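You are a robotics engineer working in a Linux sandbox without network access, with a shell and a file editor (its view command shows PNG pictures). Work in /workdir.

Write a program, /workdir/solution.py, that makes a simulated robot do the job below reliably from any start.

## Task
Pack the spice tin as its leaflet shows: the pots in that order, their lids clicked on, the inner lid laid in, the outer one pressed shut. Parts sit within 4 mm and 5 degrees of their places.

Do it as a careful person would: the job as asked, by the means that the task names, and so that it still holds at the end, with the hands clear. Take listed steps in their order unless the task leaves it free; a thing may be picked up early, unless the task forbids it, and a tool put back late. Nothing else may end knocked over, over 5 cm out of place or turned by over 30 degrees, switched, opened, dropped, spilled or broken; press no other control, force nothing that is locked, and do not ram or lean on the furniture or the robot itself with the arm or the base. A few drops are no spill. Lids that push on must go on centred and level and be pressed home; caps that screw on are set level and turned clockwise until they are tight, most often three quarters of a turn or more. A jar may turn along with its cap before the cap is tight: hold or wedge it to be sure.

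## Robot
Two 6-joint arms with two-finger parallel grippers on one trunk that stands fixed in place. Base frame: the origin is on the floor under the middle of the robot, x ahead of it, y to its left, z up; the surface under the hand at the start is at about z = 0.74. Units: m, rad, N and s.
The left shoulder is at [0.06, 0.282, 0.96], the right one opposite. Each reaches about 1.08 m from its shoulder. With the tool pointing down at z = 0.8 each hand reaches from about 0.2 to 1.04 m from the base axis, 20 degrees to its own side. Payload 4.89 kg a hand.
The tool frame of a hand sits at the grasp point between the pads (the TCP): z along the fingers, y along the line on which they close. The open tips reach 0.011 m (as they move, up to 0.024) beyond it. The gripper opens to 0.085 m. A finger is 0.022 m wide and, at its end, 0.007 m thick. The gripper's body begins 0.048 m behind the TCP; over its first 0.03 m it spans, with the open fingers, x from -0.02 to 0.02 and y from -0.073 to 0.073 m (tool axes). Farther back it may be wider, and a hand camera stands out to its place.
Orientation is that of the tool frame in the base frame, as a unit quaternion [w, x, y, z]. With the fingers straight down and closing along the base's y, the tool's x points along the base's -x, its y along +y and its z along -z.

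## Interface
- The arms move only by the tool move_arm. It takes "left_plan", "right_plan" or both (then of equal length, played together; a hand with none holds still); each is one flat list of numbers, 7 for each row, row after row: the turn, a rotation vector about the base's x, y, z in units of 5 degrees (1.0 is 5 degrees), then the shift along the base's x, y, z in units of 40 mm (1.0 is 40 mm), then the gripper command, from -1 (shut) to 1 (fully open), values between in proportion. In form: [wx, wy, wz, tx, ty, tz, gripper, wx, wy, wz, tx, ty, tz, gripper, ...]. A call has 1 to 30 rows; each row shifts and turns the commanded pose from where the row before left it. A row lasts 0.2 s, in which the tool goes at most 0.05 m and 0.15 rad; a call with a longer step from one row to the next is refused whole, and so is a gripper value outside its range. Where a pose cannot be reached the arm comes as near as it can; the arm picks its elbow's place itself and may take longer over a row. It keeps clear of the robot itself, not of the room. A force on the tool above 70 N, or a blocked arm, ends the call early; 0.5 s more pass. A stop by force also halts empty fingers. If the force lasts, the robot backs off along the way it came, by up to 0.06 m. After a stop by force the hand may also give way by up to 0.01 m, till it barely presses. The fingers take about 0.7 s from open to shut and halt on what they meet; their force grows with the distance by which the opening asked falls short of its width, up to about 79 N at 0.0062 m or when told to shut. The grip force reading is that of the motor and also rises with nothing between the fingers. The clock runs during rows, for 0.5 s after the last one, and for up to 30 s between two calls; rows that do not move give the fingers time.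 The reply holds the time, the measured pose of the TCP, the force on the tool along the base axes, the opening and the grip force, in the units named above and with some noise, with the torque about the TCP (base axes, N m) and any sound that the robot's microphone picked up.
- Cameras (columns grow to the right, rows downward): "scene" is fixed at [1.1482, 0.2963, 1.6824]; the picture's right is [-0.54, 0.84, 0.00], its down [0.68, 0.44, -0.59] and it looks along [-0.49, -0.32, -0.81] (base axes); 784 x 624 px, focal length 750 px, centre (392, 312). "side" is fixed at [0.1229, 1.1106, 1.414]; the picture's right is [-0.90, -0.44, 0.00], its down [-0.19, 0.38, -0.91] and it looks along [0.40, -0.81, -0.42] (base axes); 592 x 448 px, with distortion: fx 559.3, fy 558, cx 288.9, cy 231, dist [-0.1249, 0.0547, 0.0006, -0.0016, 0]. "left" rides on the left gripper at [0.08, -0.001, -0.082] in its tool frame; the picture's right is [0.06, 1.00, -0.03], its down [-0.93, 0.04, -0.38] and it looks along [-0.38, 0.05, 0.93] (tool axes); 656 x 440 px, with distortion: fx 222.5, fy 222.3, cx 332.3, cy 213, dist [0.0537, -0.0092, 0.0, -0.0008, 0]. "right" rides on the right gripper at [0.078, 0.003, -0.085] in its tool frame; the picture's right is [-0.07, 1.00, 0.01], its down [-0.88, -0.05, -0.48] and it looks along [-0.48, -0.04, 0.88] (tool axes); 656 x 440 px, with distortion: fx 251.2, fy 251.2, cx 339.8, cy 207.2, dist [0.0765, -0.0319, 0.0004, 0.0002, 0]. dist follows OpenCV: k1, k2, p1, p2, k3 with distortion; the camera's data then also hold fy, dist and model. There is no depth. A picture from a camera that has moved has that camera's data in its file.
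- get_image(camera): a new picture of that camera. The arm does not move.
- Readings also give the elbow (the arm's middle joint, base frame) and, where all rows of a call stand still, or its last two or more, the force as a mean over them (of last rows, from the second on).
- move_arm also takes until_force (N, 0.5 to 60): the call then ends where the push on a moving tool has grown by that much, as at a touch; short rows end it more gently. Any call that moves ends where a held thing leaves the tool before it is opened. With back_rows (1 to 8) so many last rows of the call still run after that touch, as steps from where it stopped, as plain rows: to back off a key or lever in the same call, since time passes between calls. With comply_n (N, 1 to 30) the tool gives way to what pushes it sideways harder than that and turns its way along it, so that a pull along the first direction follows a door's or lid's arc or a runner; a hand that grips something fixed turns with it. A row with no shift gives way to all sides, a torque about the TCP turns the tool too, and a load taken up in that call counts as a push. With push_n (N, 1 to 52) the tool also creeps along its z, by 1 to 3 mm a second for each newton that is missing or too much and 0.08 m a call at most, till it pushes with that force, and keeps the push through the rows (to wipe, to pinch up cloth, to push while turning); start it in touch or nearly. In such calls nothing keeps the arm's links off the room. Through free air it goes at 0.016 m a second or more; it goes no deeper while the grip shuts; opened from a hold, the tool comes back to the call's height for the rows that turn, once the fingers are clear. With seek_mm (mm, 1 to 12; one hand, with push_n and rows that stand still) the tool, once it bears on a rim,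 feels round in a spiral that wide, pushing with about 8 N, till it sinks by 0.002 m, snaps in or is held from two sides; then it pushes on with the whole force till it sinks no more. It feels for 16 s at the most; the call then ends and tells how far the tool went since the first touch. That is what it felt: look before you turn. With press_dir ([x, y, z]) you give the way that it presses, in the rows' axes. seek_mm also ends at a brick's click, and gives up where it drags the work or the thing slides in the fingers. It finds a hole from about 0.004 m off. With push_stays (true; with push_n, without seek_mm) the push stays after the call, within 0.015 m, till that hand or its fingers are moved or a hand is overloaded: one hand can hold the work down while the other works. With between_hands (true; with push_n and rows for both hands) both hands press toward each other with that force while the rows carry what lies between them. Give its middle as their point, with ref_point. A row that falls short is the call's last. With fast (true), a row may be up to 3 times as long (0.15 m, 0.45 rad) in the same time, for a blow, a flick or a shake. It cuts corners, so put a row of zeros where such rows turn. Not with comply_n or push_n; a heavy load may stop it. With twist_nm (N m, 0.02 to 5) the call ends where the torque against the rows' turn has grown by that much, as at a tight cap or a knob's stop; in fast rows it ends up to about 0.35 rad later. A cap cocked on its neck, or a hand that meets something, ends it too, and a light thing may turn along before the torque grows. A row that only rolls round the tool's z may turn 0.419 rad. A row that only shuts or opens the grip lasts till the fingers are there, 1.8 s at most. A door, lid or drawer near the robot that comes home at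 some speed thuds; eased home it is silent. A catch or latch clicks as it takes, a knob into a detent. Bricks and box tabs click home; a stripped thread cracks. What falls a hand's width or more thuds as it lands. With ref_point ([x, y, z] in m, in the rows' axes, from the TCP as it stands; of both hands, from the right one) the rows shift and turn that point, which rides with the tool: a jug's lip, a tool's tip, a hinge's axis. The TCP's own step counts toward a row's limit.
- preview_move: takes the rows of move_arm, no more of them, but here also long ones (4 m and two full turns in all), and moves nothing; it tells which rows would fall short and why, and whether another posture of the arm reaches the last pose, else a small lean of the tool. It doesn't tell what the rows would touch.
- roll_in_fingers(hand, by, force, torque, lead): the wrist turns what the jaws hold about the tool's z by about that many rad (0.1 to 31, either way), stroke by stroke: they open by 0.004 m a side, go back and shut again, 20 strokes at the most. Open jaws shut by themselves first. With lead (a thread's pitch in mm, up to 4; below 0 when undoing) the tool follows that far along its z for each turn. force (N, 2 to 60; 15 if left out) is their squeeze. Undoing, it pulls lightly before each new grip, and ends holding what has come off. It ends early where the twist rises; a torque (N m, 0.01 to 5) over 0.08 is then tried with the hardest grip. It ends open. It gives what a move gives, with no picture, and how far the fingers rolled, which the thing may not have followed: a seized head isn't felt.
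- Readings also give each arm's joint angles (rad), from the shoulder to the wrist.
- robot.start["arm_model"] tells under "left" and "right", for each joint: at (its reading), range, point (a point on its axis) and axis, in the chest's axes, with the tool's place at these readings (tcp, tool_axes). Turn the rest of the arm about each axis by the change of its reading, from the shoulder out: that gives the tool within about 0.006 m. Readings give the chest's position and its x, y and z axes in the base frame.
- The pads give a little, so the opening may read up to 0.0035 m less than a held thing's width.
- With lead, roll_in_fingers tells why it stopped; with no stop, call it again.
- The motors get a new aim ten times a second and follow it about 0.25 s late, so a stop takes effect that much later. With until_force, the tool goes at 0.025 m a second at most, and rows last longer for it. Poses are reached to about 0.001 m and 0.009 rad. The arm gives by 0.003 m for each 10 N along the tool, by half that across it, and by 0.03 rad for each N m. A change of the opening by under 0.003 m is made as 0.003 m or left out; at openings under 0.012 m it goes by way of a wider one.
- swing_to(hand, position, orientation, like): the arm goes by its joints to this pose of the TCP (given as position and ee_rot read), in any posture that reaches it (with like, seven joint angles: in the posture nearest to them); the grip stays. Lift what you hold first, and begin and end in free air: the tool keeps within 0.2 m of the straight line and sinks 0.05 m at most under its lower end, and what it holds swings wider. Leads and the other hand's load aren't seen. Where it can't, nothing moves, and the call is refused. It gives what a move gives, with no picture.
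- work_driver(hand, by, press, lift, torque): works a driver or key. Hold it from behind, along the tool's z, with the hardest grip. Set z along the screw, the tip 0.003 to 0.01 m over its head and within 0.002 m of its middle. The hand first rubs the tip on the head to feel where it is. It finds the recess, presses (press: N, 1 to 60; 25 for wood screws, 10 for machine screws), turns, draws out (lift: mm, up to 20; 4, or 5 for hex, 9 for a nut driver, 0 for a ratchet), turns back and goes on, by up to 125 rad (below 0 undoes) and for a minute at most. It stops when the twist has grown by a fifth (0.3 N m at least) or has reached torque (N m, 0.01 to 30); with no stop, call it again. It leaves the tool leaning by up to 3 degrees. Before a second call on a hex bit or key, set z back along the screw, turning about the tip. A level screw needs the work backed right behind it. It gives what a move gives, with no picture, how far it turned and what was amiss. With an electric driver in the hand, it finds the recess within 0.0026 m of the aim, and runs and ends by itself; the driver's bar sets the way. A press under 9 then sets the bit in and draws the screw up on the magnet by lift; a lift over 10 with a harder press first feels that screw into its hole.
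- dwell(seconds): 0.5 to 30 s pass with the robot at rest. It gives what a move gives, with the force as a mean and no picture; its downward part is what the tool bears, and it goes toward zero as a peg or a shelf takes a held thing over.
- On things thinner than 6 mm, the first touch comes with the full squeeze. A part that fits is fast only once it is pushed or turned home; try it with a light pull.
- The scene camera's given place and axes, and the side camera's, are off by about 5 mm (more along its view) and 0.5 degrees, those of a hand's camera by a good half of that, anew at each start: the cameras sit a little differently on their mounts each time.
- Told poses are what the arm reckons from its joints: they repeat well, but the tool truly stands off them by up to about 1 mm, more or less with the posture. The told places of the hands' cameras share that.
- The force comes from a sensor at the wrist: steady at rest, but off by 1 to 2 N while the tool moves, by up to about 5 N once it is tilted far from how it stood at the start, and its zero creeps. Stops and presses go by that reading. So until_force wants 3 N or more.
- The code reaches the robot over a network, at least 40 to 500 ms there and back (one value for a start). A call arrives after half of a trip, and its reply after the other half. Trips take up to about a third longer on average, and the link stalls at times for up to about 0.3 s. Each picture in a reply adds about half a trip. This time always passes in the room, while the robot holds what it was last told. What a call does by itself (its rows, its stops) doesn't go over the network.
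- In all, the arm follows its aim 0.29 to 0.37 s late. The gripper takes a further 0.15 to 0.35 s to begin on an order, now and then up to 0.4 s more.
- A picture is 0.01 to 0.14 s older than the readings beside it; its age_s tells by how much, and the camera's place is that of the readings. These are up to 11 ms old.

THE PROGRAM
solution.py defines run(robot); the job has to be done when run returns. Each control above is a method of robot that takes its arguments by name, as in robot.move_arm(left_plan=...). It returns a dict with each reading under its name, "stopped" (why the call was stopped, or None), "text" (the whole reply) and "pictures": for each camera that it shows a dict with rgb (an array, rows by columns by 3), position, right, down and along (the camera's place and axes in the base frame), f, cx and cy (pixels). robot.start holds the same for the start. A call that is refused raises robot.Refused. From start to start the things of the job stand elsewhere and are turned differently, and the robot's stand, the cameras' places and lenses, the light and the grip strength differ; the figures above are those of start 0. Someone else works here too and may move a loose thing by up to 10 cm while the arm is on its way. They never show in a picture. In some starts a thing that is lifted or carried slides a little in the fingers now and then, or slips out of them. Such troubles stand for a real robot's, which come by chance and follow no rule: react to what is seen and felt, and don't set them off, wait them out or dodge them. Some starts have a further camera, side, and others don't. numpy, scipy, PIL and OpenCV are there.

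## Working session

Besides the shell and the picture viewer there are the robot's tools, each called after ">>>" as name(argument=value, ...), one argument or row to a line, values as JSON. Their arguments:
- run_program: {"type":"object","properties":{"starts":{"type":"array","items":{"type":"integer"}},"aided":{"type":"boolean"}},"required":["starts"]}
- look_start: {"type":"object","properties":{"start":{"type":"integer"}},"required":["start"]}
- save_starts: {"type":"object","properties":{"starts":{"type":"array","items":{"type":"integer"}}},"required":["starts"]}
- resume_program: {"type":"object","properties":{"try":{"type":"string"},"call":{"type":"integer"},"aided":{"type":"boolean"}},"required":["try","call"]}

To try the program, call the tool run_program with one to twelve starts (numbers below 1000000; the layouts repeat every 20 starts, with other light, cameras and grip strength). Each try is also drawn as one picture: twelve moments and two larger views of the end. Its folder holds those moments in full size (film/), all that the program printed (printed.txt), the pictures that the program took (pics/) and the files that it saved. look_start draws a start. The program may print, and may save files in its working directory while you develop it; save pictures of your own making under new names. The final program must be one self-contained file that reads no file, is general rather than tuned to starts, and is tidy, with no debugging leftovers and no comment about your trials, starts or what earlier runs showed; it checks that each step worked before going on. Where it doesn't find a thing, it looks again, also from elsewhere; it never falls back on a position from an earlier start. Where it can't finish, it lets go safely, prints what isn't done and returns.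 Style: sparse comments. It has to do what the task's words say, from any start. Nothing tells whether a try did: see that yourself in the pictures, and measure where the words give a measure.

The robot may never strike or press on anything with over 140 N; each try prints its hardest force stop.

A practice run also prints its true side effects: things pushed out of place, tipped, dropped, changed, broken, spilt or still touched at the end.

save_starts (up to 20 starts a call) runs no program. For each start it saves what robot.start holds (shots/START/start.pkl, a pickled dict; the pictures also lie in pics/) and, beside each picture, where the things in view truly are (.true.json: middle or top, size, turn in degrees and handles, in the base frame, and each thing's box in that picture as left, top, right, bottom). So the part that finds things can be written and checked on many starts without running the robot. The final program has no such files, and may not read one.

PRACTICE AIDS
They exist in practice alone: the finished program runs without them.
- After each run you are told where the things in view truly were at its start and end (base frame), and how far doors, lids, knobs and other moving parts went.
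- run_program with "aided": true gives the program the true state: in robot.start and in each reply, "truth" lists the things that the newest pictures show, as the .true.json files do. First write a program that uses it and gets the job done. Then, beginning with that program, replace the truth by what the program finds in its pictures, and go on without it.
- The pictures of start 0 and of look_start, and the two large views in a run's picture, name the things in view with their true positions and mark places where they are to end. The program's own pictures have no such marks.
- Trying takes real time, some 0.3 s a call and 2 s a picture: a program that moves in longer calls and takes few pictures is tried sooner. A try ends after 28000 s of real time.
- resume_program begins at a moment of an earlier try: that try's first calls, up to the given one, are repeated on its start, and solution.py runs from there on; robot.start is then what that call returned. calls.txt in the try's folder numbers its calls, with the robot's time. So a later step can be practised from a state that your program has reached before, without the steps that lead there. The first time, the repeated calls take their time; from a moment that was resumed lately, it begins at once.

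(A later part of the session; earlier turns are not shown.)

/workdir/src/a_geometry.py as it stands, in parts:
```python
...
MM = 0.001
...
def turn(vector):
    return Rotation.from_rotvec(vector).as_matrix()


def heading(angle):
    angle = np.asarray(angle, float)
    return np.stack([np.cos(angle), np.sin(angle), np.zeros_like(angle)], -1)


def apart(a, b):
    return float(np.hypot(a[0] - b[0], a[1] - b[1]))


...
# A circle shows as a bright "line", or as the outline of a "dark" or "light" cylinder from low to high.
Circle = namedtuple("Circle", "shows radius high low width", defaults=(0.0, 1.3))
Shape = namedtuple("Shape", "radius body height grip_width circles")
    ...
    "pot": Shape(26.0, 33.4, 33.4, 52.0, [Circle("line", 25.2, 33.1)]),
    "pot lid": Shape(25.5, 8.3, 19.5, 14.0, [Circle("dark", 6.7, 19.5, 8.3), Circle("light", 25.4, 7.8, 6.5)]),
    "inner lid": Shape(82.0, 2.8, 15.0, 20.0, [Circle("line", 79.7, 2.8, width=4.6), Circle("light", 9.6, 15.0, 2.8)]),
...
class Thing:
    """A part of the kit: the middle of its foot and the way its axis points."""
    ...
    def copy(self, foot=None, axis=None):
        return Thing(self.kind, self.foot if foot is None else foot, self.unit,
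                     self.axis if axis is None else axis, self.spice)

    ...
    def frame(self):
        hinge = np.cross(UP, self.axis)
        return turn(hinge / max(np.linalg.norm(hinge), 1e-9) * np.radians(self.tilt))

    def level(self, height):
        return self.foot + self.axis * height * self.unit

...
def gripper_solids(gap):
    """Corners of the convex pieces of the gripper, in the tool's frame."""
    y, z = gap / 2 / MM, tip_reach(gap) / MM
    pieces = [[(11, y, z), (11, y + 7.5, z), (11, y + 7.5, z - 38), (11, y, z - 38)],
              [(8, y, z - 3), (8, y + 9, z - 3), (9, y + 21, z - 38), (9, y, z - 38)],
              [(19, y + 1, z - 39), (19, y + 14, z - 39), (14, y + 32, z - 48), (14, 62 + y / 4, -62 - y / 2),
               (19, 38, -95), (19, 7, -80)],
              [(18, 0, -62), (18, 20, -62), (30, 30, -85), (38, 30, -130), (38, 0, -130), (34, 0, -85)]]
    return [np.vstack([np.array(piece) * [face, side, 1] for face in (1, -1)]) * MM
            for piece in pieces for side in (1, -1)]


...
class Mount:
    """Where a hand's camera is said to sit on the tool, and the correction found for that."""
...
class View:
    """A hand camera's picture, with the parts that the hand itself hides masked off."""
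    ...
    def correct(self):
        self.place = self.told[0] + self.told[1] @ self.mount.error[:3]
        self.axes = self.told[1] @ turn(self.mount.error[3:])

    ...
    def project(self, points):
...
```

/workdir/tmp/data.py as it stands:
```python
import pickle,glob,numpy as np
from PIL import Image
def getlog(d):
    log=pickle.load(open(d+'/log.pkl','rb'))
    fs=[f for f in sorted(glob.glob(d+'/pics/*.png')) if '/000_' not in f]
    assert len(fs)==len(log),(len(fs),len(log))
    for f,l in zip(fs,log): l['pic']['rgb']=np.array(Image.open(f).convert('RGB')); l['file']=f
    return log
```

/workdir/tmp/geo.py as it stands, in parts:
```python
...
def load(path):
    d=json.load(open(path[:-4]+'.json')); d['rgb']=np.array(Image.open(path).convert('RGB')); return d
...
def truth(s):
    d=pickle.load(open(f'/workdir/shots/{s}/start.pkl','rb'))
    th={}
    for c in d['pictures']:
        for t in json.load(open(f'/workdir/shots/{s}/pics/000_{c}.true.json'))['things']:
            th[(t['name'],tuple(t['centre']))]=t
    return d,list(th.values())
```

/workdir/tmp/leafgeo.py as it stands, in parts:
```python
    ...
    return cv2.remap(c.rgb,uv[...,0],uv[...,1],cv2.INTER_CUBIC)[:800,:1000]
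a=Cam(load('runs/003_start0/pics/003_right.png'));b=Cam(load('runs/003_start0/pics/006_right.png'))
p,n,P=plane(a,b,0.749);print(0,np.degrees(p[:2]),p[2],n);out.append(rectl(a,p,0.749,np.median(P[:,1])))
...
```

View /workdir/tmp/m1.png

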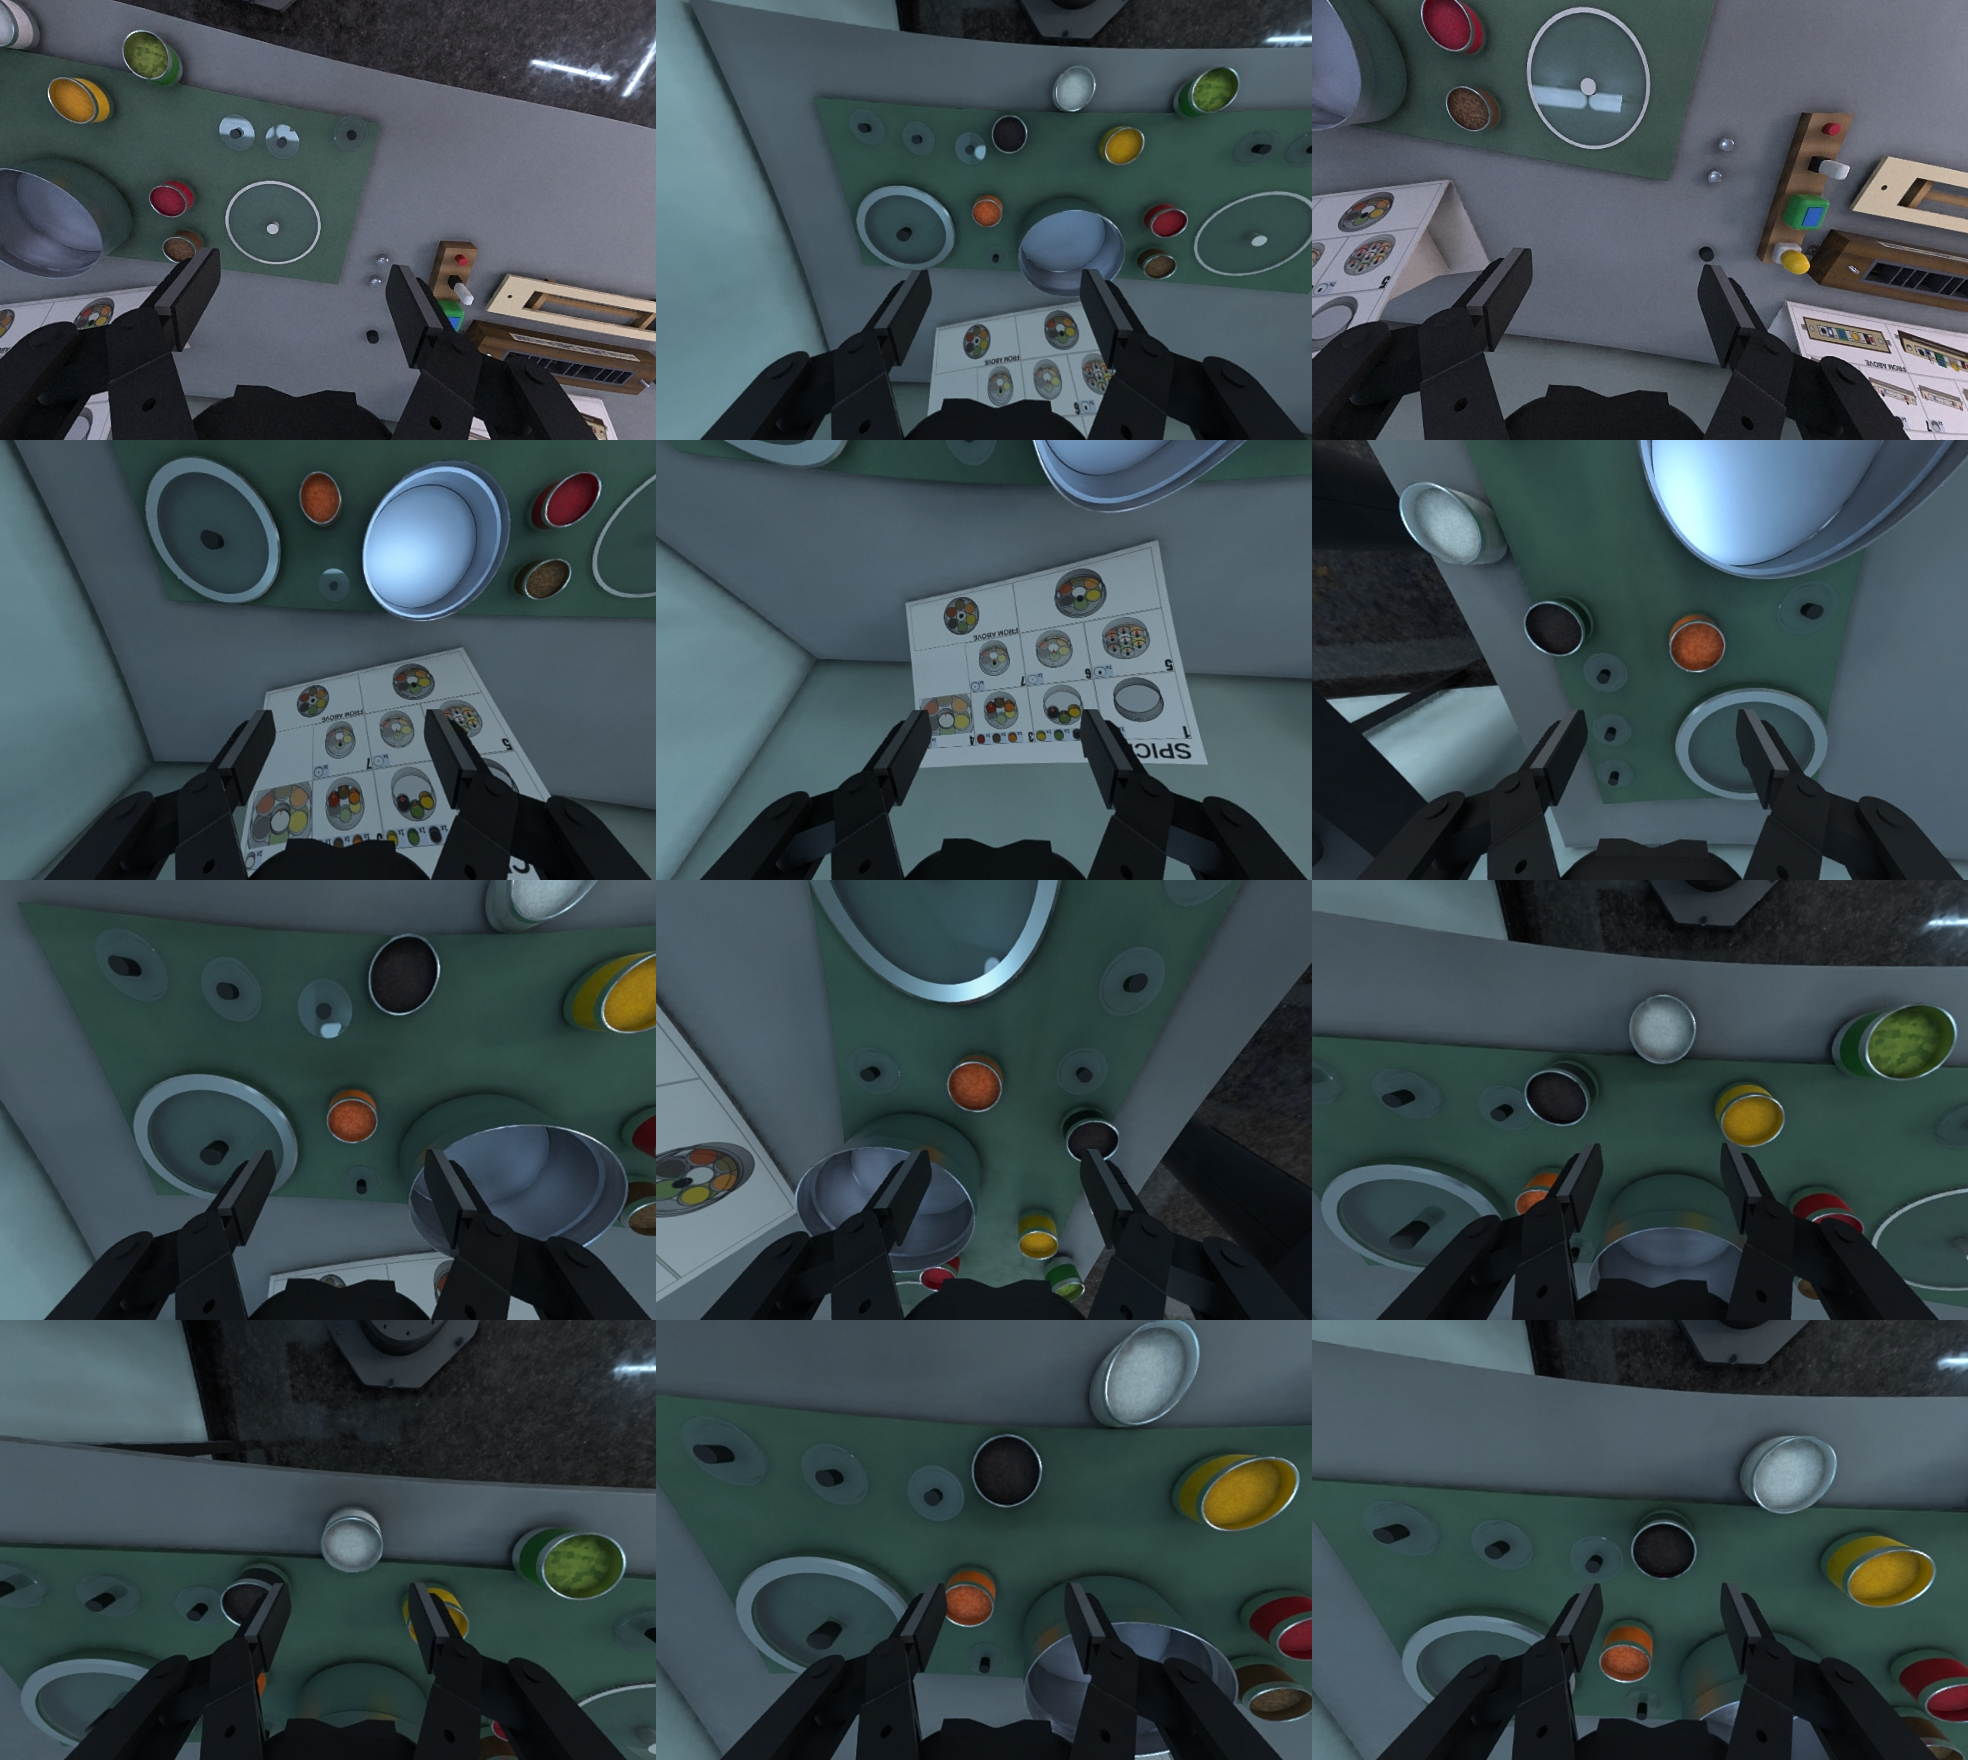

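View /workdir/start0/pics/000_scene.png

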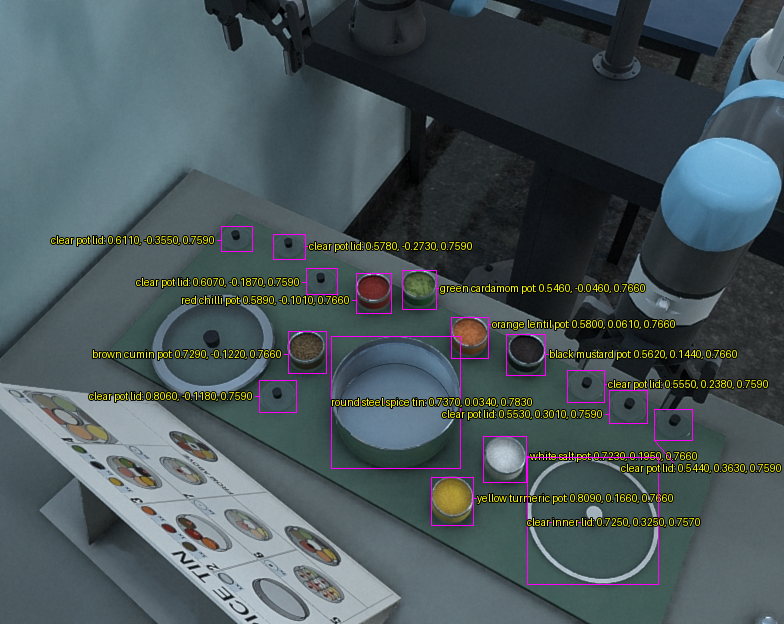

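```bash
cd /workdir && cat > tmp/t.py <<'E'
import sys; sys.path.insert(0,'tmp')
from geo import *
for s in range(20):
    d,T=truth(s)
    t=[t for t in T if 'tin' in t['name']][0]
    if s==0:
        print(t); print(set(x['name'] for x in T)); print(json.load(open('shots/0/pics/000_scene.true.json')).keys()); print(d['arm_model']['right'])
    print(s,t['centre'],t.get('turn_deg',t.get('turn')),t['size'], 'L %.3f R %.3f'%tuple(np.hypot(t['centre'][0]-.06,t['centre'][1]-y) for y in(.42,-.42)), d['left_position'],d['right_position'])
E
python tmp/t.py
```

```text
{'name': 'round steel spice tin', 'centre': [0.737, 0.034, 0.783], 'size': [0.172, 0.172, 0.068], 'yaw': 80.0, 'tilt': 0, 'foot_top_z': [0.749, 0.817], 'box': [227, 220, 297, 274]}
{'round steel spice tin', 'clear inner lid', 'yellow turmeric pot', 'white salt pot', 'red chilli pot', 'green cardamom pot', 'clear pot lid', 'black mustard pot', 'orange lentil pot', 'brown cumin pot'}
dict_keys(['time_s', 'things'])
{'at': [0.0185, 0.03194, 0.0, 1.62647, 1.65824, 1.5708, 0.01868], 'range': [[-2.96706, 2.96706], [-1.65806, 1.95477], [0.0, 0.0], [0.03491, 2.86234], [-1.15192, 4.76475], [-2.96706, 2.96706], [-3.05433, 3.05433]], 'point': [[0.06, -0.42, 0.0], [0.0574, -0.282, 0.0], [0.0574, -0.282, 0.0], [0.0734, -0.4128, 0.4248], [0.4639, -0.4055, 0.3905], [0.4615, -0.2785, 0.3905], [0.5615, -0.2767, 0.2904]], 'axis': [[0.0, 0.0, 1.0], [-0.0186, 0.9998, 0.0], [0.0, 0.0, 0.0], [-0.0186, 0.9998, 0.0], [0.0186, -0.9998, 0.0], [-0.9998, -0.0186, 0.0002], [-0.0002, 0.0001, -1.0]], 'slides': [False, False, False, False, False, False, False], 'tcp': [0.5614, -0.2766, 0.1484], 'tool_axes': [[-1.0, 0.0001, 0.0002], [0.0001, 1.0, 0.0001], [-0.0002, 0.0001, -1.0]]}
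0 [0.737, 0.034, 0.783] None [0.172, 0.172, 0.068] L 0.779 R 0.815 [0.683, 0.2847, 1.0041] [0.5614, -0.2765, 1.1084]
1 [0.753, -0.006, 0.791] None [0.187, 0.187, 0.073] L 0.813 R 0.807 [0.5455, 0.1281, 1.0173] [0.502, -0.2494, 1.0864]
2 [0.697, -0.14, 0.791] None [0.175, 0.175, 0.069] L 0.848 R 0.696 [0.5552, 0.0765, 1.0997] [0.5557, -0.4225, 1.0173]
3 [0.724, -0.083, 0.785] None [0.18, 0.18, 0.071] L 0.833 R 0.745 [0.6586, 0.1737, 1.0084] [0.518, -0.3651, 1.0465]
4 [0.735, 0.07, 0.785] None [0.179, 0.179, 0.07] L 0.760 R 0.834 [0.6594, 0.4399, 1.0258] [0.5979, -0.1311, 1.0666]
5 [0.681, -0.03, 0.779] None [0.199, 0.199, 0.078] L 0.767 R 0.733 [0.5426, 0.1415, 0.9971] [0.6934, -0.301, 1.0475]
6 [0.771, -0.034, 0.776] None [0.173, 0.173, 0.068] L 0.844 R 0.809 [0.6128, 0.2036, 1.0276] [0.5815, -0.2647, 1.0492]
7 [0.696, -0.123, 0.791] None [0.19, 0.19, 0.075] L 0.836 R 0.702 [0.5436, 0.1366, 1.0295] [0.6095, -0.4725, 1.1058]
8 [0.848, -0.082, 0.779] None [0.18, 0.18, 0.071] L 0.934 R 0.857 [0.6028, 0.1332, 1.0125] [0.6022, -0.3601, 1.0507]
9 [0.677, 0.048, 0.79] None [0.192, 0.192, 0.075] L 0.720 R 0.774 [0.6139, 0.3366, 1.0735] [0.6432, -0.1999, 1.089]
10 [0.857, 0.074, 0.794] None [0.184, 0.184, 0.072] L 0.869 R 0.938 [0.5277, 0.1881, 1.0931] [0.668, -0.2887, 1.0633]
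11 [0.776, 0.015, 0.782] None [0.172, 0.172, 0.068] L 0.823 R 0.838 [0.7163, 0.3242, 1.0156] [0.6457, -0.3173, 1.0604]
12 [0.658, -0.059, 0.788] None [0.176, 0.176, 0.069] L 0.766 R 0.699 [0.5964, 0.1292, 1.0792] [0.5858, -0.2734, 1.0935]
13 [0.824, -0.018, 0.794] None [0.188, 0.188, 0.074] L 0.881 R 0.863 [0.5644, 0.1931, 1.0174] [0.6487, -0.3788, 1.0194]
14 [0.628, -0.096, 0.79] None [0.177, 0.177, 0.07] L 0.767 R 0.654 [0.5567, 0.0666, 1.0187] [0.6458, -0.3824, 1.0998]
15 [0.768, -0.093, 0.783] None [0.191, 0.191, 0.075] L 0.874 R 0.780 [0.5743, 0.2131, 1.0219] [0.6307, -0.4168, 1.1045]
16 [0.813, -0.04, 0.782] None [0.175, 0.175, 0.069] L 0.882 R 0.843 [0.5352, 0.167, 1.0561] [0.6584, -0.3341, 1.0001]
17 [0.669, 0.025, 0.782] None [0.185, 0.185, 0.073] L 0.726 R 0.754 [0.6557, 0.2325, 1.0614] [0.5441, -0.252, 1.0192]
18 [0.747, 0.086, 0.79] None [0.186, 0.186, 0.073] L 0.764 R 0.853 [0.5985, 0.2634, 1.1148] [0.5808, -0.2025, 1.1027]
19 [0.755, -0.046, 0.78] None [0.177, 0.177, 0.07] L 0.837 R 0.789 [0.6774, 0.3377, 1.0598] [0.5175, -0.2154, 1.0574]
```

```bash
cd /workdir && ls runs/005_start0/pics/*.png runs/006_start0/pics/*.png runs/007_start0/pics/*.png runs/008_start0/pics/*.png | xargs -n1 | sed 's/runs\///;s/_start0\/pics//' | tr '\n' ' '
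```

```text
005/000_left.png 005/000_right.png 005/000_scene.png 005/000_side.png 005/004_left.png 005/010_left.png 005/014_left.png 005/019_left.png 005/025_left.png 005/029_left.png 005/034_left.png 005/040_left.png 005/044_left.png 005/049_left.png 005/055_left.png 005/059_left.png 005/064_left.png 005/071_left.png 005/075_left.png 005/079_left.png 005/086_left.png 005/090_left.png 005/094_left.png 005/100_left.png 005/104_left.png 005/109_left.png 006/112_left.png 006/122_left.png 006/138_left.png 006/142_left.png 006/145_left.png 006/154_left.png 006/157_left.png 006/162_left.png 006/164_left.png 006/173_left.png 006/176_left.png 006/181_left.png 006/183_left.png 006/192_left.png 006/196_left.png 006/200_left.png 006/202_left.png 007/113_left.png 007/123_left.png 007/127_left.png 007/132_left.png 007/137_left.png 007/141_left.png 007/146_left.png 007/150_left.png 007/155_left.png 007/157_left.png 007/166_left.png 007/171_left.png 007/175_left.png 007/180_left.png 007/184_left.png 007/188_left.png 008/114_left.png 008/124_left.png 008/127_left.png 008/131_left.png 008/148_right.png 008/152_left.png 008/154_left.png 008/161_left.png 008/163_left.png 008/168_right.png 
```

```bash
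cd /workdir && python - <<'E'
import re
s=open('src/a_geometry.py').read()
s=s.replace("[(18, 0, -62), (18, 20, -62), (30, 30, -85), (38, 30, -130), (38, 0, -130), (34, 0, -85)]]","[(20, 0, -56), (20, 20, -56), (34, 30, -70), (38, 30, -130), (38, 0, -130), (38, 0, -70)]]")
open('src/a_geometry.py','w').write(s)
E
cat > src/b_fit.py <<'E'


# ---------------------------------------------------------------- measuring

Trace = namedtuple("Trace", "points normals found strength")


def brightness(colours):
    return np.log(0.25 * colours[..., 0] + 0.15 * colours[..., 1] + 0.6 * colours[..., 2] + 25)


def trace(view, thing, circle, reach):
    """Seeks a circle in a picture, across its expected outline by up to reach (m)."""
    radius, unit = circle.radius * thing.unit, thing.unit
    out = heading(np.linspace(0, 2 * np.pi, int(np.clip(3 * circle.radius, 36, 150)), endpoint=False)) @ thing.frame.T
    near = (out @ (view.place - thing.foot) > radius) & (circle.shows != "line")
    points = thing.foot + out * radius + np.where(near, circle.low, circle.high)[:, None] * unit * thing.axis
    pixels = view.project(points)
    normals = (view.project(points + np.cross(thing.axis, out) * MM) - pixels)[:, ::-1] * [1, -1]
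    normals /= np.linalg.norm(normals, axis=1, keepdims=True) + 1e-9
    per_mm = np.sum((view.project(points + out * MM) - pixels) * normals, 1)
    normals, per_mm = normals * np.sign(per_mm)[:, None], np.clip(np.abs(per_mm), 0.2, 4.0)[:, None]
    span = np.maximum(per_mm * reach / MM, 1.6)
    steps = np.linspace(-1, 1, 2 * int(2.5 * np.median(span)) + 3)

    def across(shift):
        return view.pixels(pixels[:, None] + normals[:, None] * (span * steps + shift)[..., None])

    half = circle.width * unit / MM * per_mm / 2 if circle.shows == "line" else 0.0
    (inside, seen_in), (outside, seen_out) = across(-half - 1.0), across(half + 1.0)
    seen = (seen_in & seen_out).all(1)
    if circle.shows == "line":
        edge = np.maximum(half - 1.0, 0.0)
        response = (brightness(across(-edge)[0]) + brightness(across(edge)[0])
                    - brightness(inside) - brightness(outside)) / 2
    elif circle.shows == "light":
        response = brightness(inside) - brightness(outside)
    else:
        response = np.log((outside.max(-1) + 25) / (inside.max(-1) + 25)) + greenness(outside) - greenness(inside)
    response = ndimage.gaussian_filter1d(np.tanh(response / 0.4) * 0.4 * seen[:, None], 1.0, axis=0, mode="wrap")
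    best, rows = np.argmax(response[:, 1:-1] * (1 - 0.3 * steps[1:-1] ** 2), 1) + 1, np.arange(len(out))
    before, peak, after = response[rows, best - 1], response[rows, best], response[rows, best + 1]
    offset = steps[best] + (steps[1] - steps[0]) * np.clip((after - before) / (2 * (2 * peak - before - after) + 1e-9), -1, 1)
    strength = np.where(peak >= np.maximum(before, after), np.clip(peak / circle.contrast, 0, 1), 0.0)
    found = pixels + normals * span * offset[:, None]
    return Trace(points[seen], normals[seen], found[seen], strength[seen])


def greenness(colours):
    return np.log((2 * colours[..., 1] + 50) / (colours[..., 0] + colours[..., 2] + 50))


def fit(things, views, reaches=(4 * MM, 2 * MM, 1 * MM), rise=0.0, lean=0.0, scale=0.0, mounts=()):
    """Moves things till their circles match the views.

    rise (m), lean (rad) and scale (share) tell how far those are in doubt; the mounts given are corrected too.
    """
    doubt = np.array([0.02, 0.02, rise, lean, lean] * len(things) + [scale]
                     + [0.003, 0.003, 0.003, 0.006, 0.006, 0.006] * len(mounts))
    shared, moved = 5 * len(things), np.zeros(len(doubt))
    for reach in reaches:
        rows, misses, strengths = [], [], []
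        for i, thing in enumerate(things):
            for view, circle in [(view, circle) for view in views for circle in thing.shape.circles]:
                points, normals, found, strength = trace(view, thing, circle, reach)
                if len(points) < 8:
                    continue
                pixels = view.project(points)
                slope = np.stack([np.sum((view.project(points + step) - pixels) * normals, 1)
                                  for step in np.eye(3) * 1e-5], 1) / 1e-5
                row = np.zeros((len(points), len(doubt)))
                row[:, 5 * i:5 * i + 5] = np.hstack([slope, np.cross(points - thing.top, slope)[:, :2]])
                row[:, shared] = np.sum(slope * (points - thing.foot), 1)
                if view.mount in mounts:
                    j = shared + 1 + 6 * mounts.index(view.mount)
                    row[:, j:j + 6] = -np.hstack([slope @ view.axes, np.cross(points - view.place, slope) @ view.axes])
                rows.append(row * doubt)
                misses.append(np.sum((found - pixels) * normals, 1))
                strengths.append(strength)
        if not rows:
            return
        rows, misses, strengths = np.vstack(rows), np.concatenate(misses), np.concatenate(strengths)
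        step = np.zeros(len(doubt))
        for width in np.geomspace(reach / MM, 0.4, 5):
            weights = strengths ** 2 / (1 + ((misses - rows @ step) / width) ** 2)
            step = np.linalg.solve(rows.T * weights @ rows + np.eye(len(doubt)), rows.T * weights @ misses - moved)
        moved += step
        step = step * doubt
        for thing, change in zip(things, step[:shared].reshape(-1, 5)):
            top = thing.top + change[:3]
            thing.axis = turn([*change[3:], 0]) @ thing.axis
            thing.foot = thing.foot + top - thing.top
            thing.unit *= 1 + step[shared]
        for mount, change in zip(mounts, step[shared + 1:].reshape(-1, 6)):
            mount.error = mount.error + change
        for view in views:
            view.correct()
E
python - <<'E'
s=open('/workdir/src/a_geometry.py').read()
s=s.replace('"shows radius high low width", defaults=(0.0, 1.3))','"shows radius high low width contrast", defaults=(0.0, 1.3, 0.12))')
s=s.replace('Circle("light", 25.4, 7.8, 6.5)','Circle("light", 25.4, 7.8, 6.5, contrast=0.06)')
open('/workdir/src/a_geometry.py','w').write(s)
E
cat > tmp/dev.py <<'E'
import sys,glob,pickle,json,time
sys.path.insert(0,'/workdir/tmp')
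from data import getlog
from PIL import Image
_src=''.join(open(f).read() for f in sorted(glob.glob('/workdir/src/[a-y]_*.py')))
open('/workdir/tmp/_all.py','w').write(_src)
exec(compile(_src,'/workdir/tmp/_all.py','exec'))
np.set_printoptions(precision=2,suppress=True,linewidth=200)
def kind_of(n):
    return 'tin' if 'spice tin' in n else 'inner lid' if 'inner' in n else 'pot lid' if 'pot lid' in n else 'pot' if n.endswith(' pot') else 'outer lid' if 'lid' in n else None
def true_things(T,unit):
    out=[]
    for t in T:
        k=kind_of(t['name'])
        if k:
            th=Thing(k,[*t['centre'][:2],t['foot_top_z'][0]],unit,spice=t['name'].split()[0] if k=='pot' else None); th.true=th.foot.copy(); th.ttilt=t['tilt']; out.append(th)
    return out
def load_run(d):
    log=getlog(d); mounts={}
    for l in log:
        h=l['hand']; r=l['read']; q=r[h+'_ee_rot']
        if h not in mounts: mounts[h]=Mount(l['pic'],np.array(r[h+'_position']),Rotation.from_quat([*q[1:],q[0]]).as_matrix())
        l['view']=View(l['pic'],mounts[h],r[h+'_finger_gap'])
    unit=[t['size'][0] for l in log for t in l['truth'] if 'spice tin' in t['name']][0]/172
    return log,mounts,unit
def overlay(view,things,reach=1.5*MM,zoom=1,box=None,gain=1.5):
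    x0,y0,x1,y1=box or (0,0,view.rgb.shape[1],view.rgb.shape[0])
    M=np.array([[zoom,0,-x0*zoom],[0,zoom,-y0*zoom]],float)
    im=cv2.warpAffine(np.clip(view.rgb*gain*(0.6+0.4*view.clear[...,None])+(1-view.clear[...,None])*[30,0,0],0,255).astype(np.uint8),M,(int((x1-x0)*zoom),int((y1-y0)*zoom)),flags=cv2.INTER_CUBIC)
    for t in things:
        for c in t.shape.circles:
            tr=trace(view,t,c,reach)
            if not len(tr.points): continue
            for p,f,s in zip(view.project(tr.points),tr.found,tr.strength):
                cv2.circle(im,tuple(((p-[x0,y0])*zoom).round().astype(int)),0 if zoom<3 else 1,(255,255,0),-1)
                if zoom>=3 and s>0.3: cv2.circle(im,tuple(((f-[x0,y0])*zoom).round().astype(int)),1,(255,0,0) if s>0.7 else (255,0,255),-1)
    return im
def crop(view,t,size=320,**k):
    p=view.project(np.vstack([t.level(h)+heading(np.linspace(0,6.3,30))*t.radius*1.15 for h in (0,t.shape.height)]))
    c=(p.max(0)+p.min(0))/2; r=min((p.max(0)-p.min(0)).max()/2,330)
    return cv2.resize(overlay(view,[t],zoom=size/(2*r),box=(c[0]-r,c[1]-r,c[0]+r,c[1]+r),**k),(size,size),interpolation=cv2.INTER_NEAREST)
def sheet(ims,cols,out='/workdir/tmp/a.png'):
    h=max(i.shape[0] for i in ims);w=max(i.shape[1] for i in ims)
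    M=np.zeros((h*((len(ims)+cols-1)//cols),w*cols,3),np.uint8)
    for i,im in enumerate(ims): M[i//cols*h:i//cols*h+im.shape[0],i%cols*w:i%cols*w+im.shape[1]]=im
    Image.fromarray(M).save(out)
E
cat > tmp/t.py <<'E'
exec(open('/workdir/tmp/dev.py').read())
ims=[]
for s in (2,3,5,6,10,13):
    log,mounts,unit=load_run(f'runs/009_start{s}')
    for h in ('right','left'):
        ls=[l for l in log if l['hand']==h and l['tag'] in('calib',)]
        T={}
        for l in ls:
            for t in l['truth']: T[t['name']+str(np.round(t['centre'],2))]=t
        things=[t for t in true_things(T.values(),unit) if apart(t.foot,ls[0]['view'].tcp)<0.2]
        t0=time.time()
        fit(things,[l['view'] for l in ls],(6*MM,4*MM,2*MM,MM,MM),rise=0.005,lean=0.1,scale=0.03,mounts=[mounts[h]])
        m=mounts[h]
        print(s,h,'k %.4f true %.4f'%(things[0].unit*1e3,unit*1e3),'mount',m.axes@m.error[:3]*1e3,np.degrees(m.error[3:]),'%.1fs'%(time.time()-t0))
        if s in(5,6):
          for t in things: print('    ',t,(t.foot-t.true)*1e3,'tilt %.1f'%t.tilt,t.ttilt)
        if s==5:
            for t in things: ims.append(crop(max([l['view'] for l in ls],key=lambda v:-apart(v.place,t.foot)),t,400))
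sheet(ims[:15],5)
E
python tmp/t.py
```

```text
2 right k 1.0005 true 1.0174 mount [ 2.86 -0.78  0.16] [0.13 0.03 0.02] 0.1s
2 left k 1.0013 true 1.0174 mount [ 1.22 -1.02 -0.33] [0.31 0.11 0.06] 0.1s
3 right k 1.0545 true 1.0465 mount [-1.18 -2.74 -0.23] [ 0.08 -0.23 -0.08] 0.1s
3 left k 1.0448 true 1.0465 mount [1.45 0.43 0.3 ] [ 0.08  0.02 -0.01] 0.2s
5 right k 1.1477 true 1.1570 mount [-0.71 -0.97 -0.84] [-0.04  0.09  0.06] 0.2s
     tin [-0.49 -1.38  0.06] tilt 0.2 0
     yellow pot [ 0.81 -1.4  -0.27] tilt 0.2 0
     orange pot [0.69 0.35 0.09] tilt 0.7 0
     black pot [ 0.7  -0.03 -0.17] tilt 0.5 0
     white pot [ 0.03 -1.5  -0.66] tilt 0.4 0
     pot lid [-0.31 -0.55 -0.4 ] tilt 2.2 0
     pot lid [ 0.54 -0.28 -0.55] tilt 0.4 0
     pot lid [ 0.86 -0.34 -1.01] tilt 0.8 0
5 left k 1.1633 true 1.1570 mount [-1.31  2.3  -0.14] [-0.14 -0.08 -0.11] 0.2s
     tin [ 0.82 -1.57  0.44] tilt 0.1 0
     brown pot [ 1.46 -1.43  0.16] tilt 0.8 0
     yellow pot [-0.34 -3.3   0.08] tilt 0.7 0
     red pot [ 1.46 -1.04  0.22] tilt 0.4 0
     green pot [-0.26 -1.09  0.  ] tilt 0.1 0
     white pot [-0.01 -1.48  0.36] tilt 0.7 0
     inner lid [ 1.15 -1.12  0.74] tilt 0.2 0
     pot lid [ 0.09 -1.06 -1.04] tilt 1.8 0
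     pot lid [ 0.01  0.07 -0.82] tilt 2.8 0
6 right k 0.9982 true 1.0058 mount [ 0.1   1.38 -0.85] [-0.1  -0.07 -0.09] 0.2s
     tin [-0.06 -1.33  0.22] tilt 0.1 0
     brown pot [ 0.23 -0.17  0.08] tilt 0.7 0
     black pot [ 1.32 -0.42 -0.41] tilt 0.5 0
     green pot [ 0.89 -0.6   0.13] tilt 1.5 0
     white pot [ 0.69 -0.14  0.11] tilt 0.6 0
     pot lid [-0.86 -1.05 -0.59] tilt 3.7 0
     pot lid [ 0.66  0.17 -0.73] tilt 3.4 0
     pot lid [ 0.73 -0.41 -0.37] tilt 2.4 0
6 left k 1.0086 true 1.0058 mount [-1.52  2.6  -0.52] [-0.15  0.01 -0.05] 0.2s
     tin [-0.58 -1.28 -0.48] tilt 0.1 0
     red pot [-0.81 -0.1  -0.13] tilt 0.3 0
     brown pot [-2.07 -1.14 -0.3 ] tilt 0.5 0
     black pot [-0.6  -0.39 -0.03] tilt 0.5 0
     orange pot [-0.37 -0.45 -0.09] tilt 0.3 0
     inner lid [-0.71 -0.93  0.57] tilt 0.2 0
     pot lid [-0.39 -0.18 -1.22] tilt 2.3 0
     pot lid [-0.12  0.02 -0.2 ] tilt 3.5 0
10 right k 1.0609 true 1.0698 mount [-1.03 -2.54 -0.86] [-0.12  0.06  0.07] 0.2s
10 left k 1.0690 true 1.0698 mount [-4.11 -1.15 -1.39] [-0.01  0.12  0.09] 0.2s
13 right k 1.1069 true 1.0930 mount [-1.9  -2.75  0.8 ] [0.25 0.24 0.16] 0.2s
13 left k 1.0956 true 1.0930 mount [-0.92 -0.8  -0.83] [-0.05 -0.25 -0.13] 0.2s
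```

View /workdir/tmp/a.png

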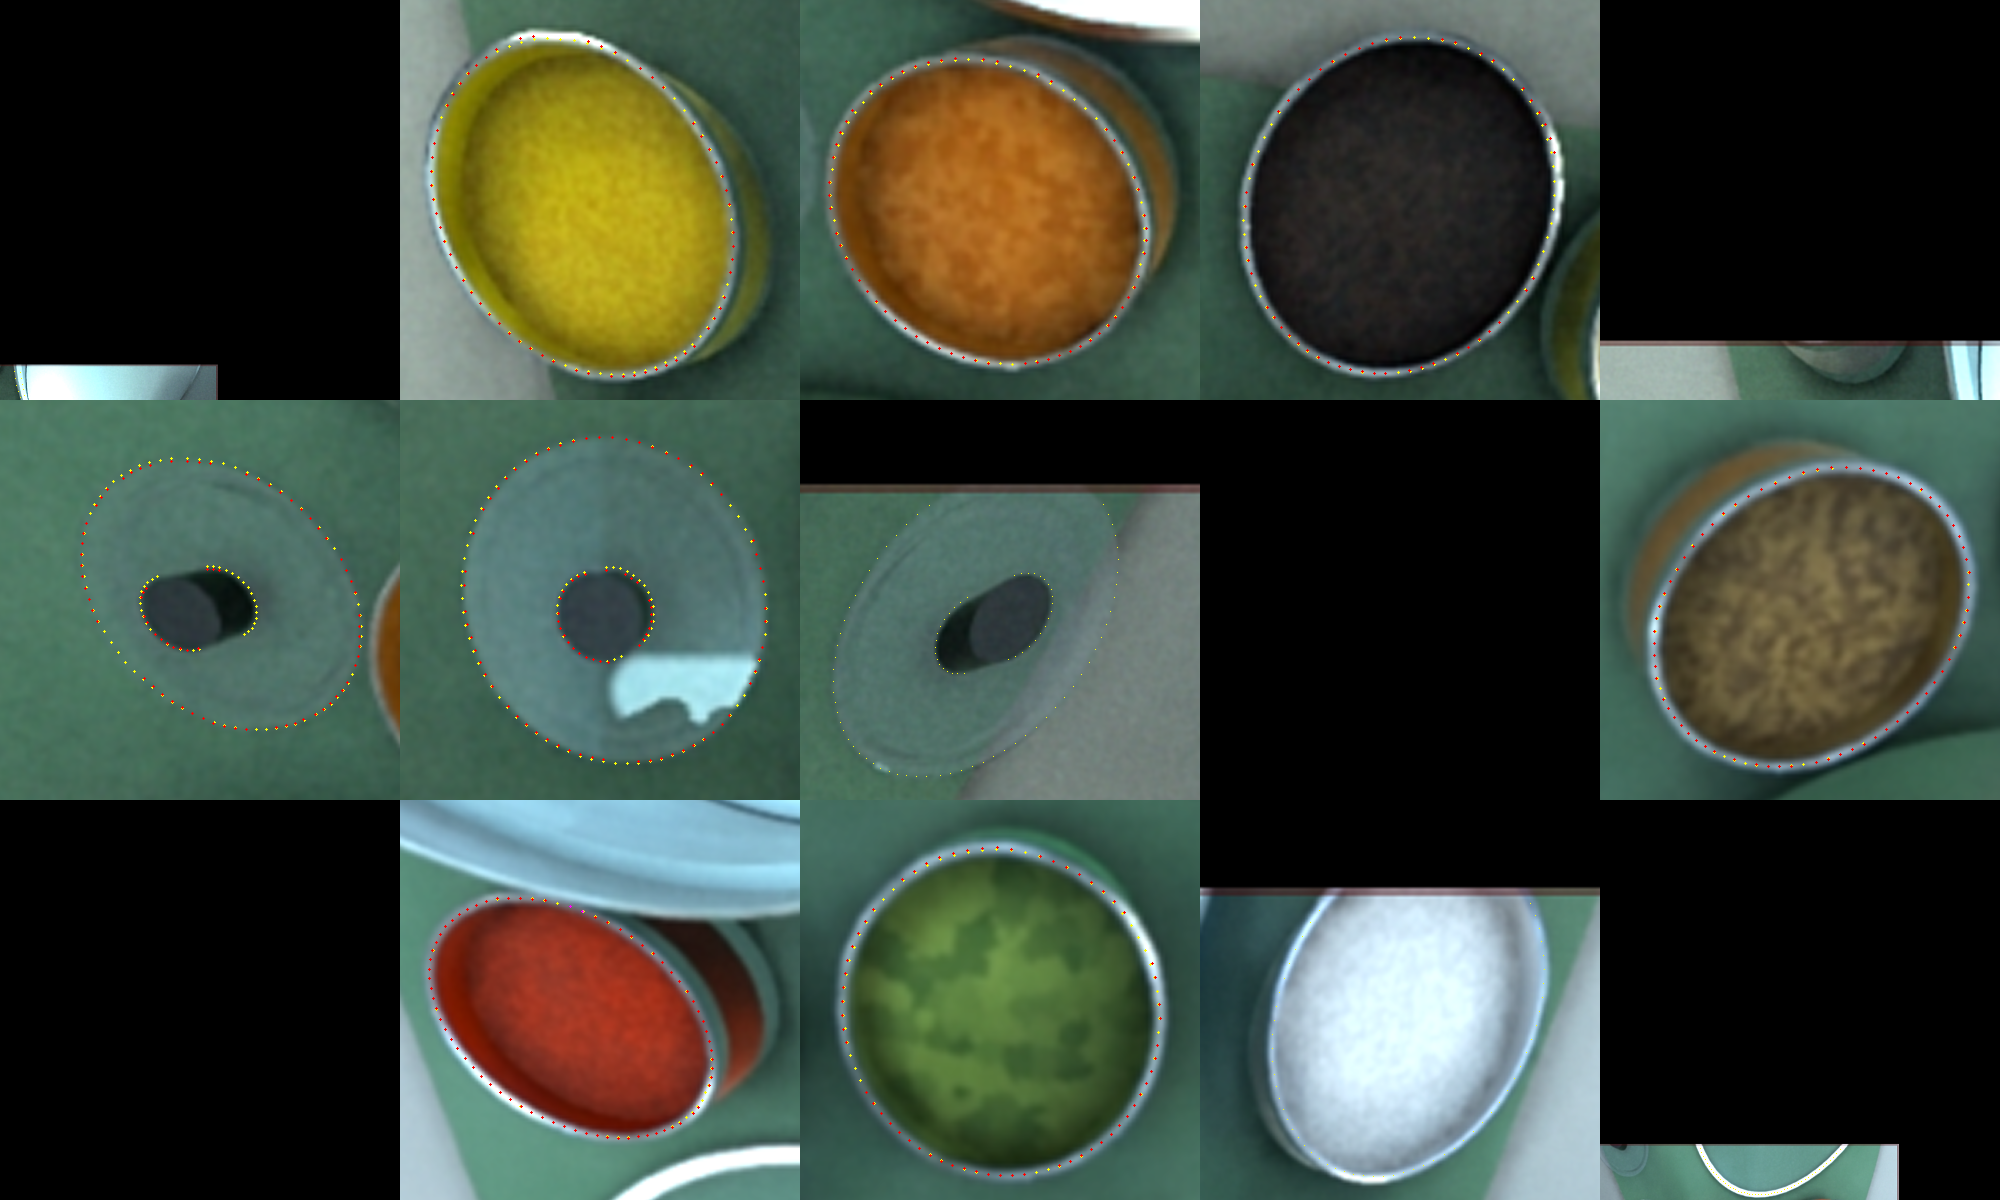

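```bash
cd /workdir && cat > tmp/t.py <<'E'
exec(open('/workdir/tmp/dev.py').read())
from collections import defaultdict
stat=defaultdict(list); cal={}
for s in (2,3,5,6,10,13):
    log,mounts,unit=load_run(f'runs/009_start{s}')
    for h in ('right','left'):
        ls=[l for l in log if l['hand']==h and l['tag']!='leaflet']
        T={}
        for l in ls:
            for t in l['truth']: T[t['name']+str(t['centre'])]=t
        things=true_things(T.values(),unit)
        things=[t for t in things if not any(o is not t and str(o)==str(t) and apart(o.foot,t.foot)<(0.045 if t.kind=='pot lid' else 1) for o in things)]
        things=[t for t in things if sum(apart(t.foot,l['view'].tcp)<0.15 for l in ls[2:])>=3]
        views=[l['view'] for l in ls]
        fit(things,views,(6*MM,4*MM,2*MM,MM,MM),rise=0.005,lean=0.1,scale=0.03,mounts=[mounts[h]])
        m=mounts[h]; cal[s,h]=(m.error.copy(),things[0].unit)
        print(s,h,'k %.4f true %.4f'%(things[0].unit*1e3,unit*1e3),'mount',m.axes@m.error[:3]*1e3,np.degrees(m.error[3:]),'off',np.mean([t.foot-t.true for t in things],0)*1e3,np.std([t.foot-t.true for t in things],0)*1e3)
        z0=np.median([t.foot[2]-t.true[2] for t in things if t.kind=='pot'])
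        for t in things:
            if t.ttilt: continue
            for c in t.shape.circles:
                o=t.copy(axis=UP); o.shape=t.shape._replace(circles=[c])
                vs=[v for v in views[2:] if apart(v.place,t.foot)<0.2]
                fit([o],vs,(2*MM,MM,MM,MM),rise=0.005,scale=0.05)
                res=np.concatenate([np.sum((tr.found-v.project(tr.points))*tr.normals,1)[tr.strength>.5] for v in vs for tr in [trace(v,o,c,MM)]])
                stat[t.kind+(' white' if t.spice=='white' else ''),c.radius].append([c.radius*o.unit/unit,(o.level(c.high)[2]-t.true[2]-z0)/unit,np.median(abs(res))*1.5,(o.level(c.high)[2]-t.true[2]-z0)*1e3,unit*1e3])
for k,v in stat.items(): print(k,len(v),'r,h,res',np.median(v,0)[:3],np.std(v,0)[:2])
pickle.dump(cal,open('tmp/cal.pkl','wb'))
E
python tmp/t.py
```

```text
2 right k 1.0085 true 1.0174 mount [ 4.35 -1.2  -0.79] [-0.11  0.16 -0.18] off [-0.46  0.2  -0.25] [0.42 0.29 0.24]
2 left k 1.0161 true 1.0174 mount [ 2.41 -0.71 -1.75] [ 0.2   0.03 -0.02] off [ 0.5   0.01 -0.66] [1.46 0.31 2.42]
3 right k 1.0410 true 1.0465 mount [-1.26 -1.46  1.39] [-0.17 -0.54 -0.06] off [1.34 1.06 1.25] [0.9  0.85 2.62]
3 left k 1.0518 true 1.0465 mount [ 1.8   0.72 -0.45] [ 0.09 -0.05 -0.14] off [ 0.03 -0.04 -0.25] [0.17 0.3  0.49]
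5 right k 1.1550 true 1.1570 mount [-0.14 -1.4  -1.51] [-0.1   0.18  0.04] off [ 0.56 -0.26 -0.75] [0.26 0.33 0.19]
5 left k 1.1583 true 1.1570 mount [-2.    1.63  1.  ] [-0.04  0.06 -0.07] off [ 0.44 -1.13  0.06] [0.3  0.35 0.5 ]
6 right k 1.0008 true 1.0058 mount [ 0.31  0.84 -1.27] [-0.1   0.04 -0.07] off [ 0.27 -0.27 -0.49] [0.41 0.44 0.31]
6 left k 1.0048 true 1.0058 mount [-1.48  2.3   0.16] [-0.24  0.07 -0.2 ] off [-0.75 -0.48  0.09] [0.35 0.3  0.55]
10 right k 1.0643 true 1.0698 mount [-1.07 -2.73 -1.33] [-0.08  0.12  0.02] off [-0.04 -0.11 -0.16] [0.12 0.24 0.1 ]
10 left k 1.0653 true 1.0698 mount [-4.78 -1.4  -0.6 ] [0.05 0.21 0.08] off [ 0.09 -0.33 -0.26] [0.23 0.47 0.41]
13 right k 1.0765 true 1.0930 mount [-2.6  -1.14  3.71] [ 0.02 -0.06  0.04] off [0.82 1.22 1.47] [0.39 0.47 0.35]
13 left k 1.0924 true 1.0930 mount [-1.02 -1.06  0.21] [-0.14 -0.17 -0.23] off [0.77 0.01 0.64] [1.69 0.23 3.04]
('pot', 25.2) 32 r,h,res [25.2  32.95  0.18] [0.07 0.3 ]
('pot white', 25.2) 5 r,h,res [25.23 32.76  0.34] [0.06 0.31]
('pot lid', 6.7) 27 r,h,res [ 6.36 19.6   0.18] [0.05 0.44]
('pot lid', 25.4) 27 r,h,res [24.96  7.65  0.34] [0.1  0.35]
('inner lid', 79.7) 6 r,h,res [79.97  3.13  0.11] [0.2  0.21]
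('inner lid', 9.6) 6 r,h,res [ 9.64 15.74  0.2 ] [0.04 0.24]
('tin', 85.3) 2 r,h,res [85.1  67.28  0.27] [0.06 0.08]
('tin', 81.8) 2 r,h,res [81.56 53.24  0.26] [0.45 0.2 ]
```

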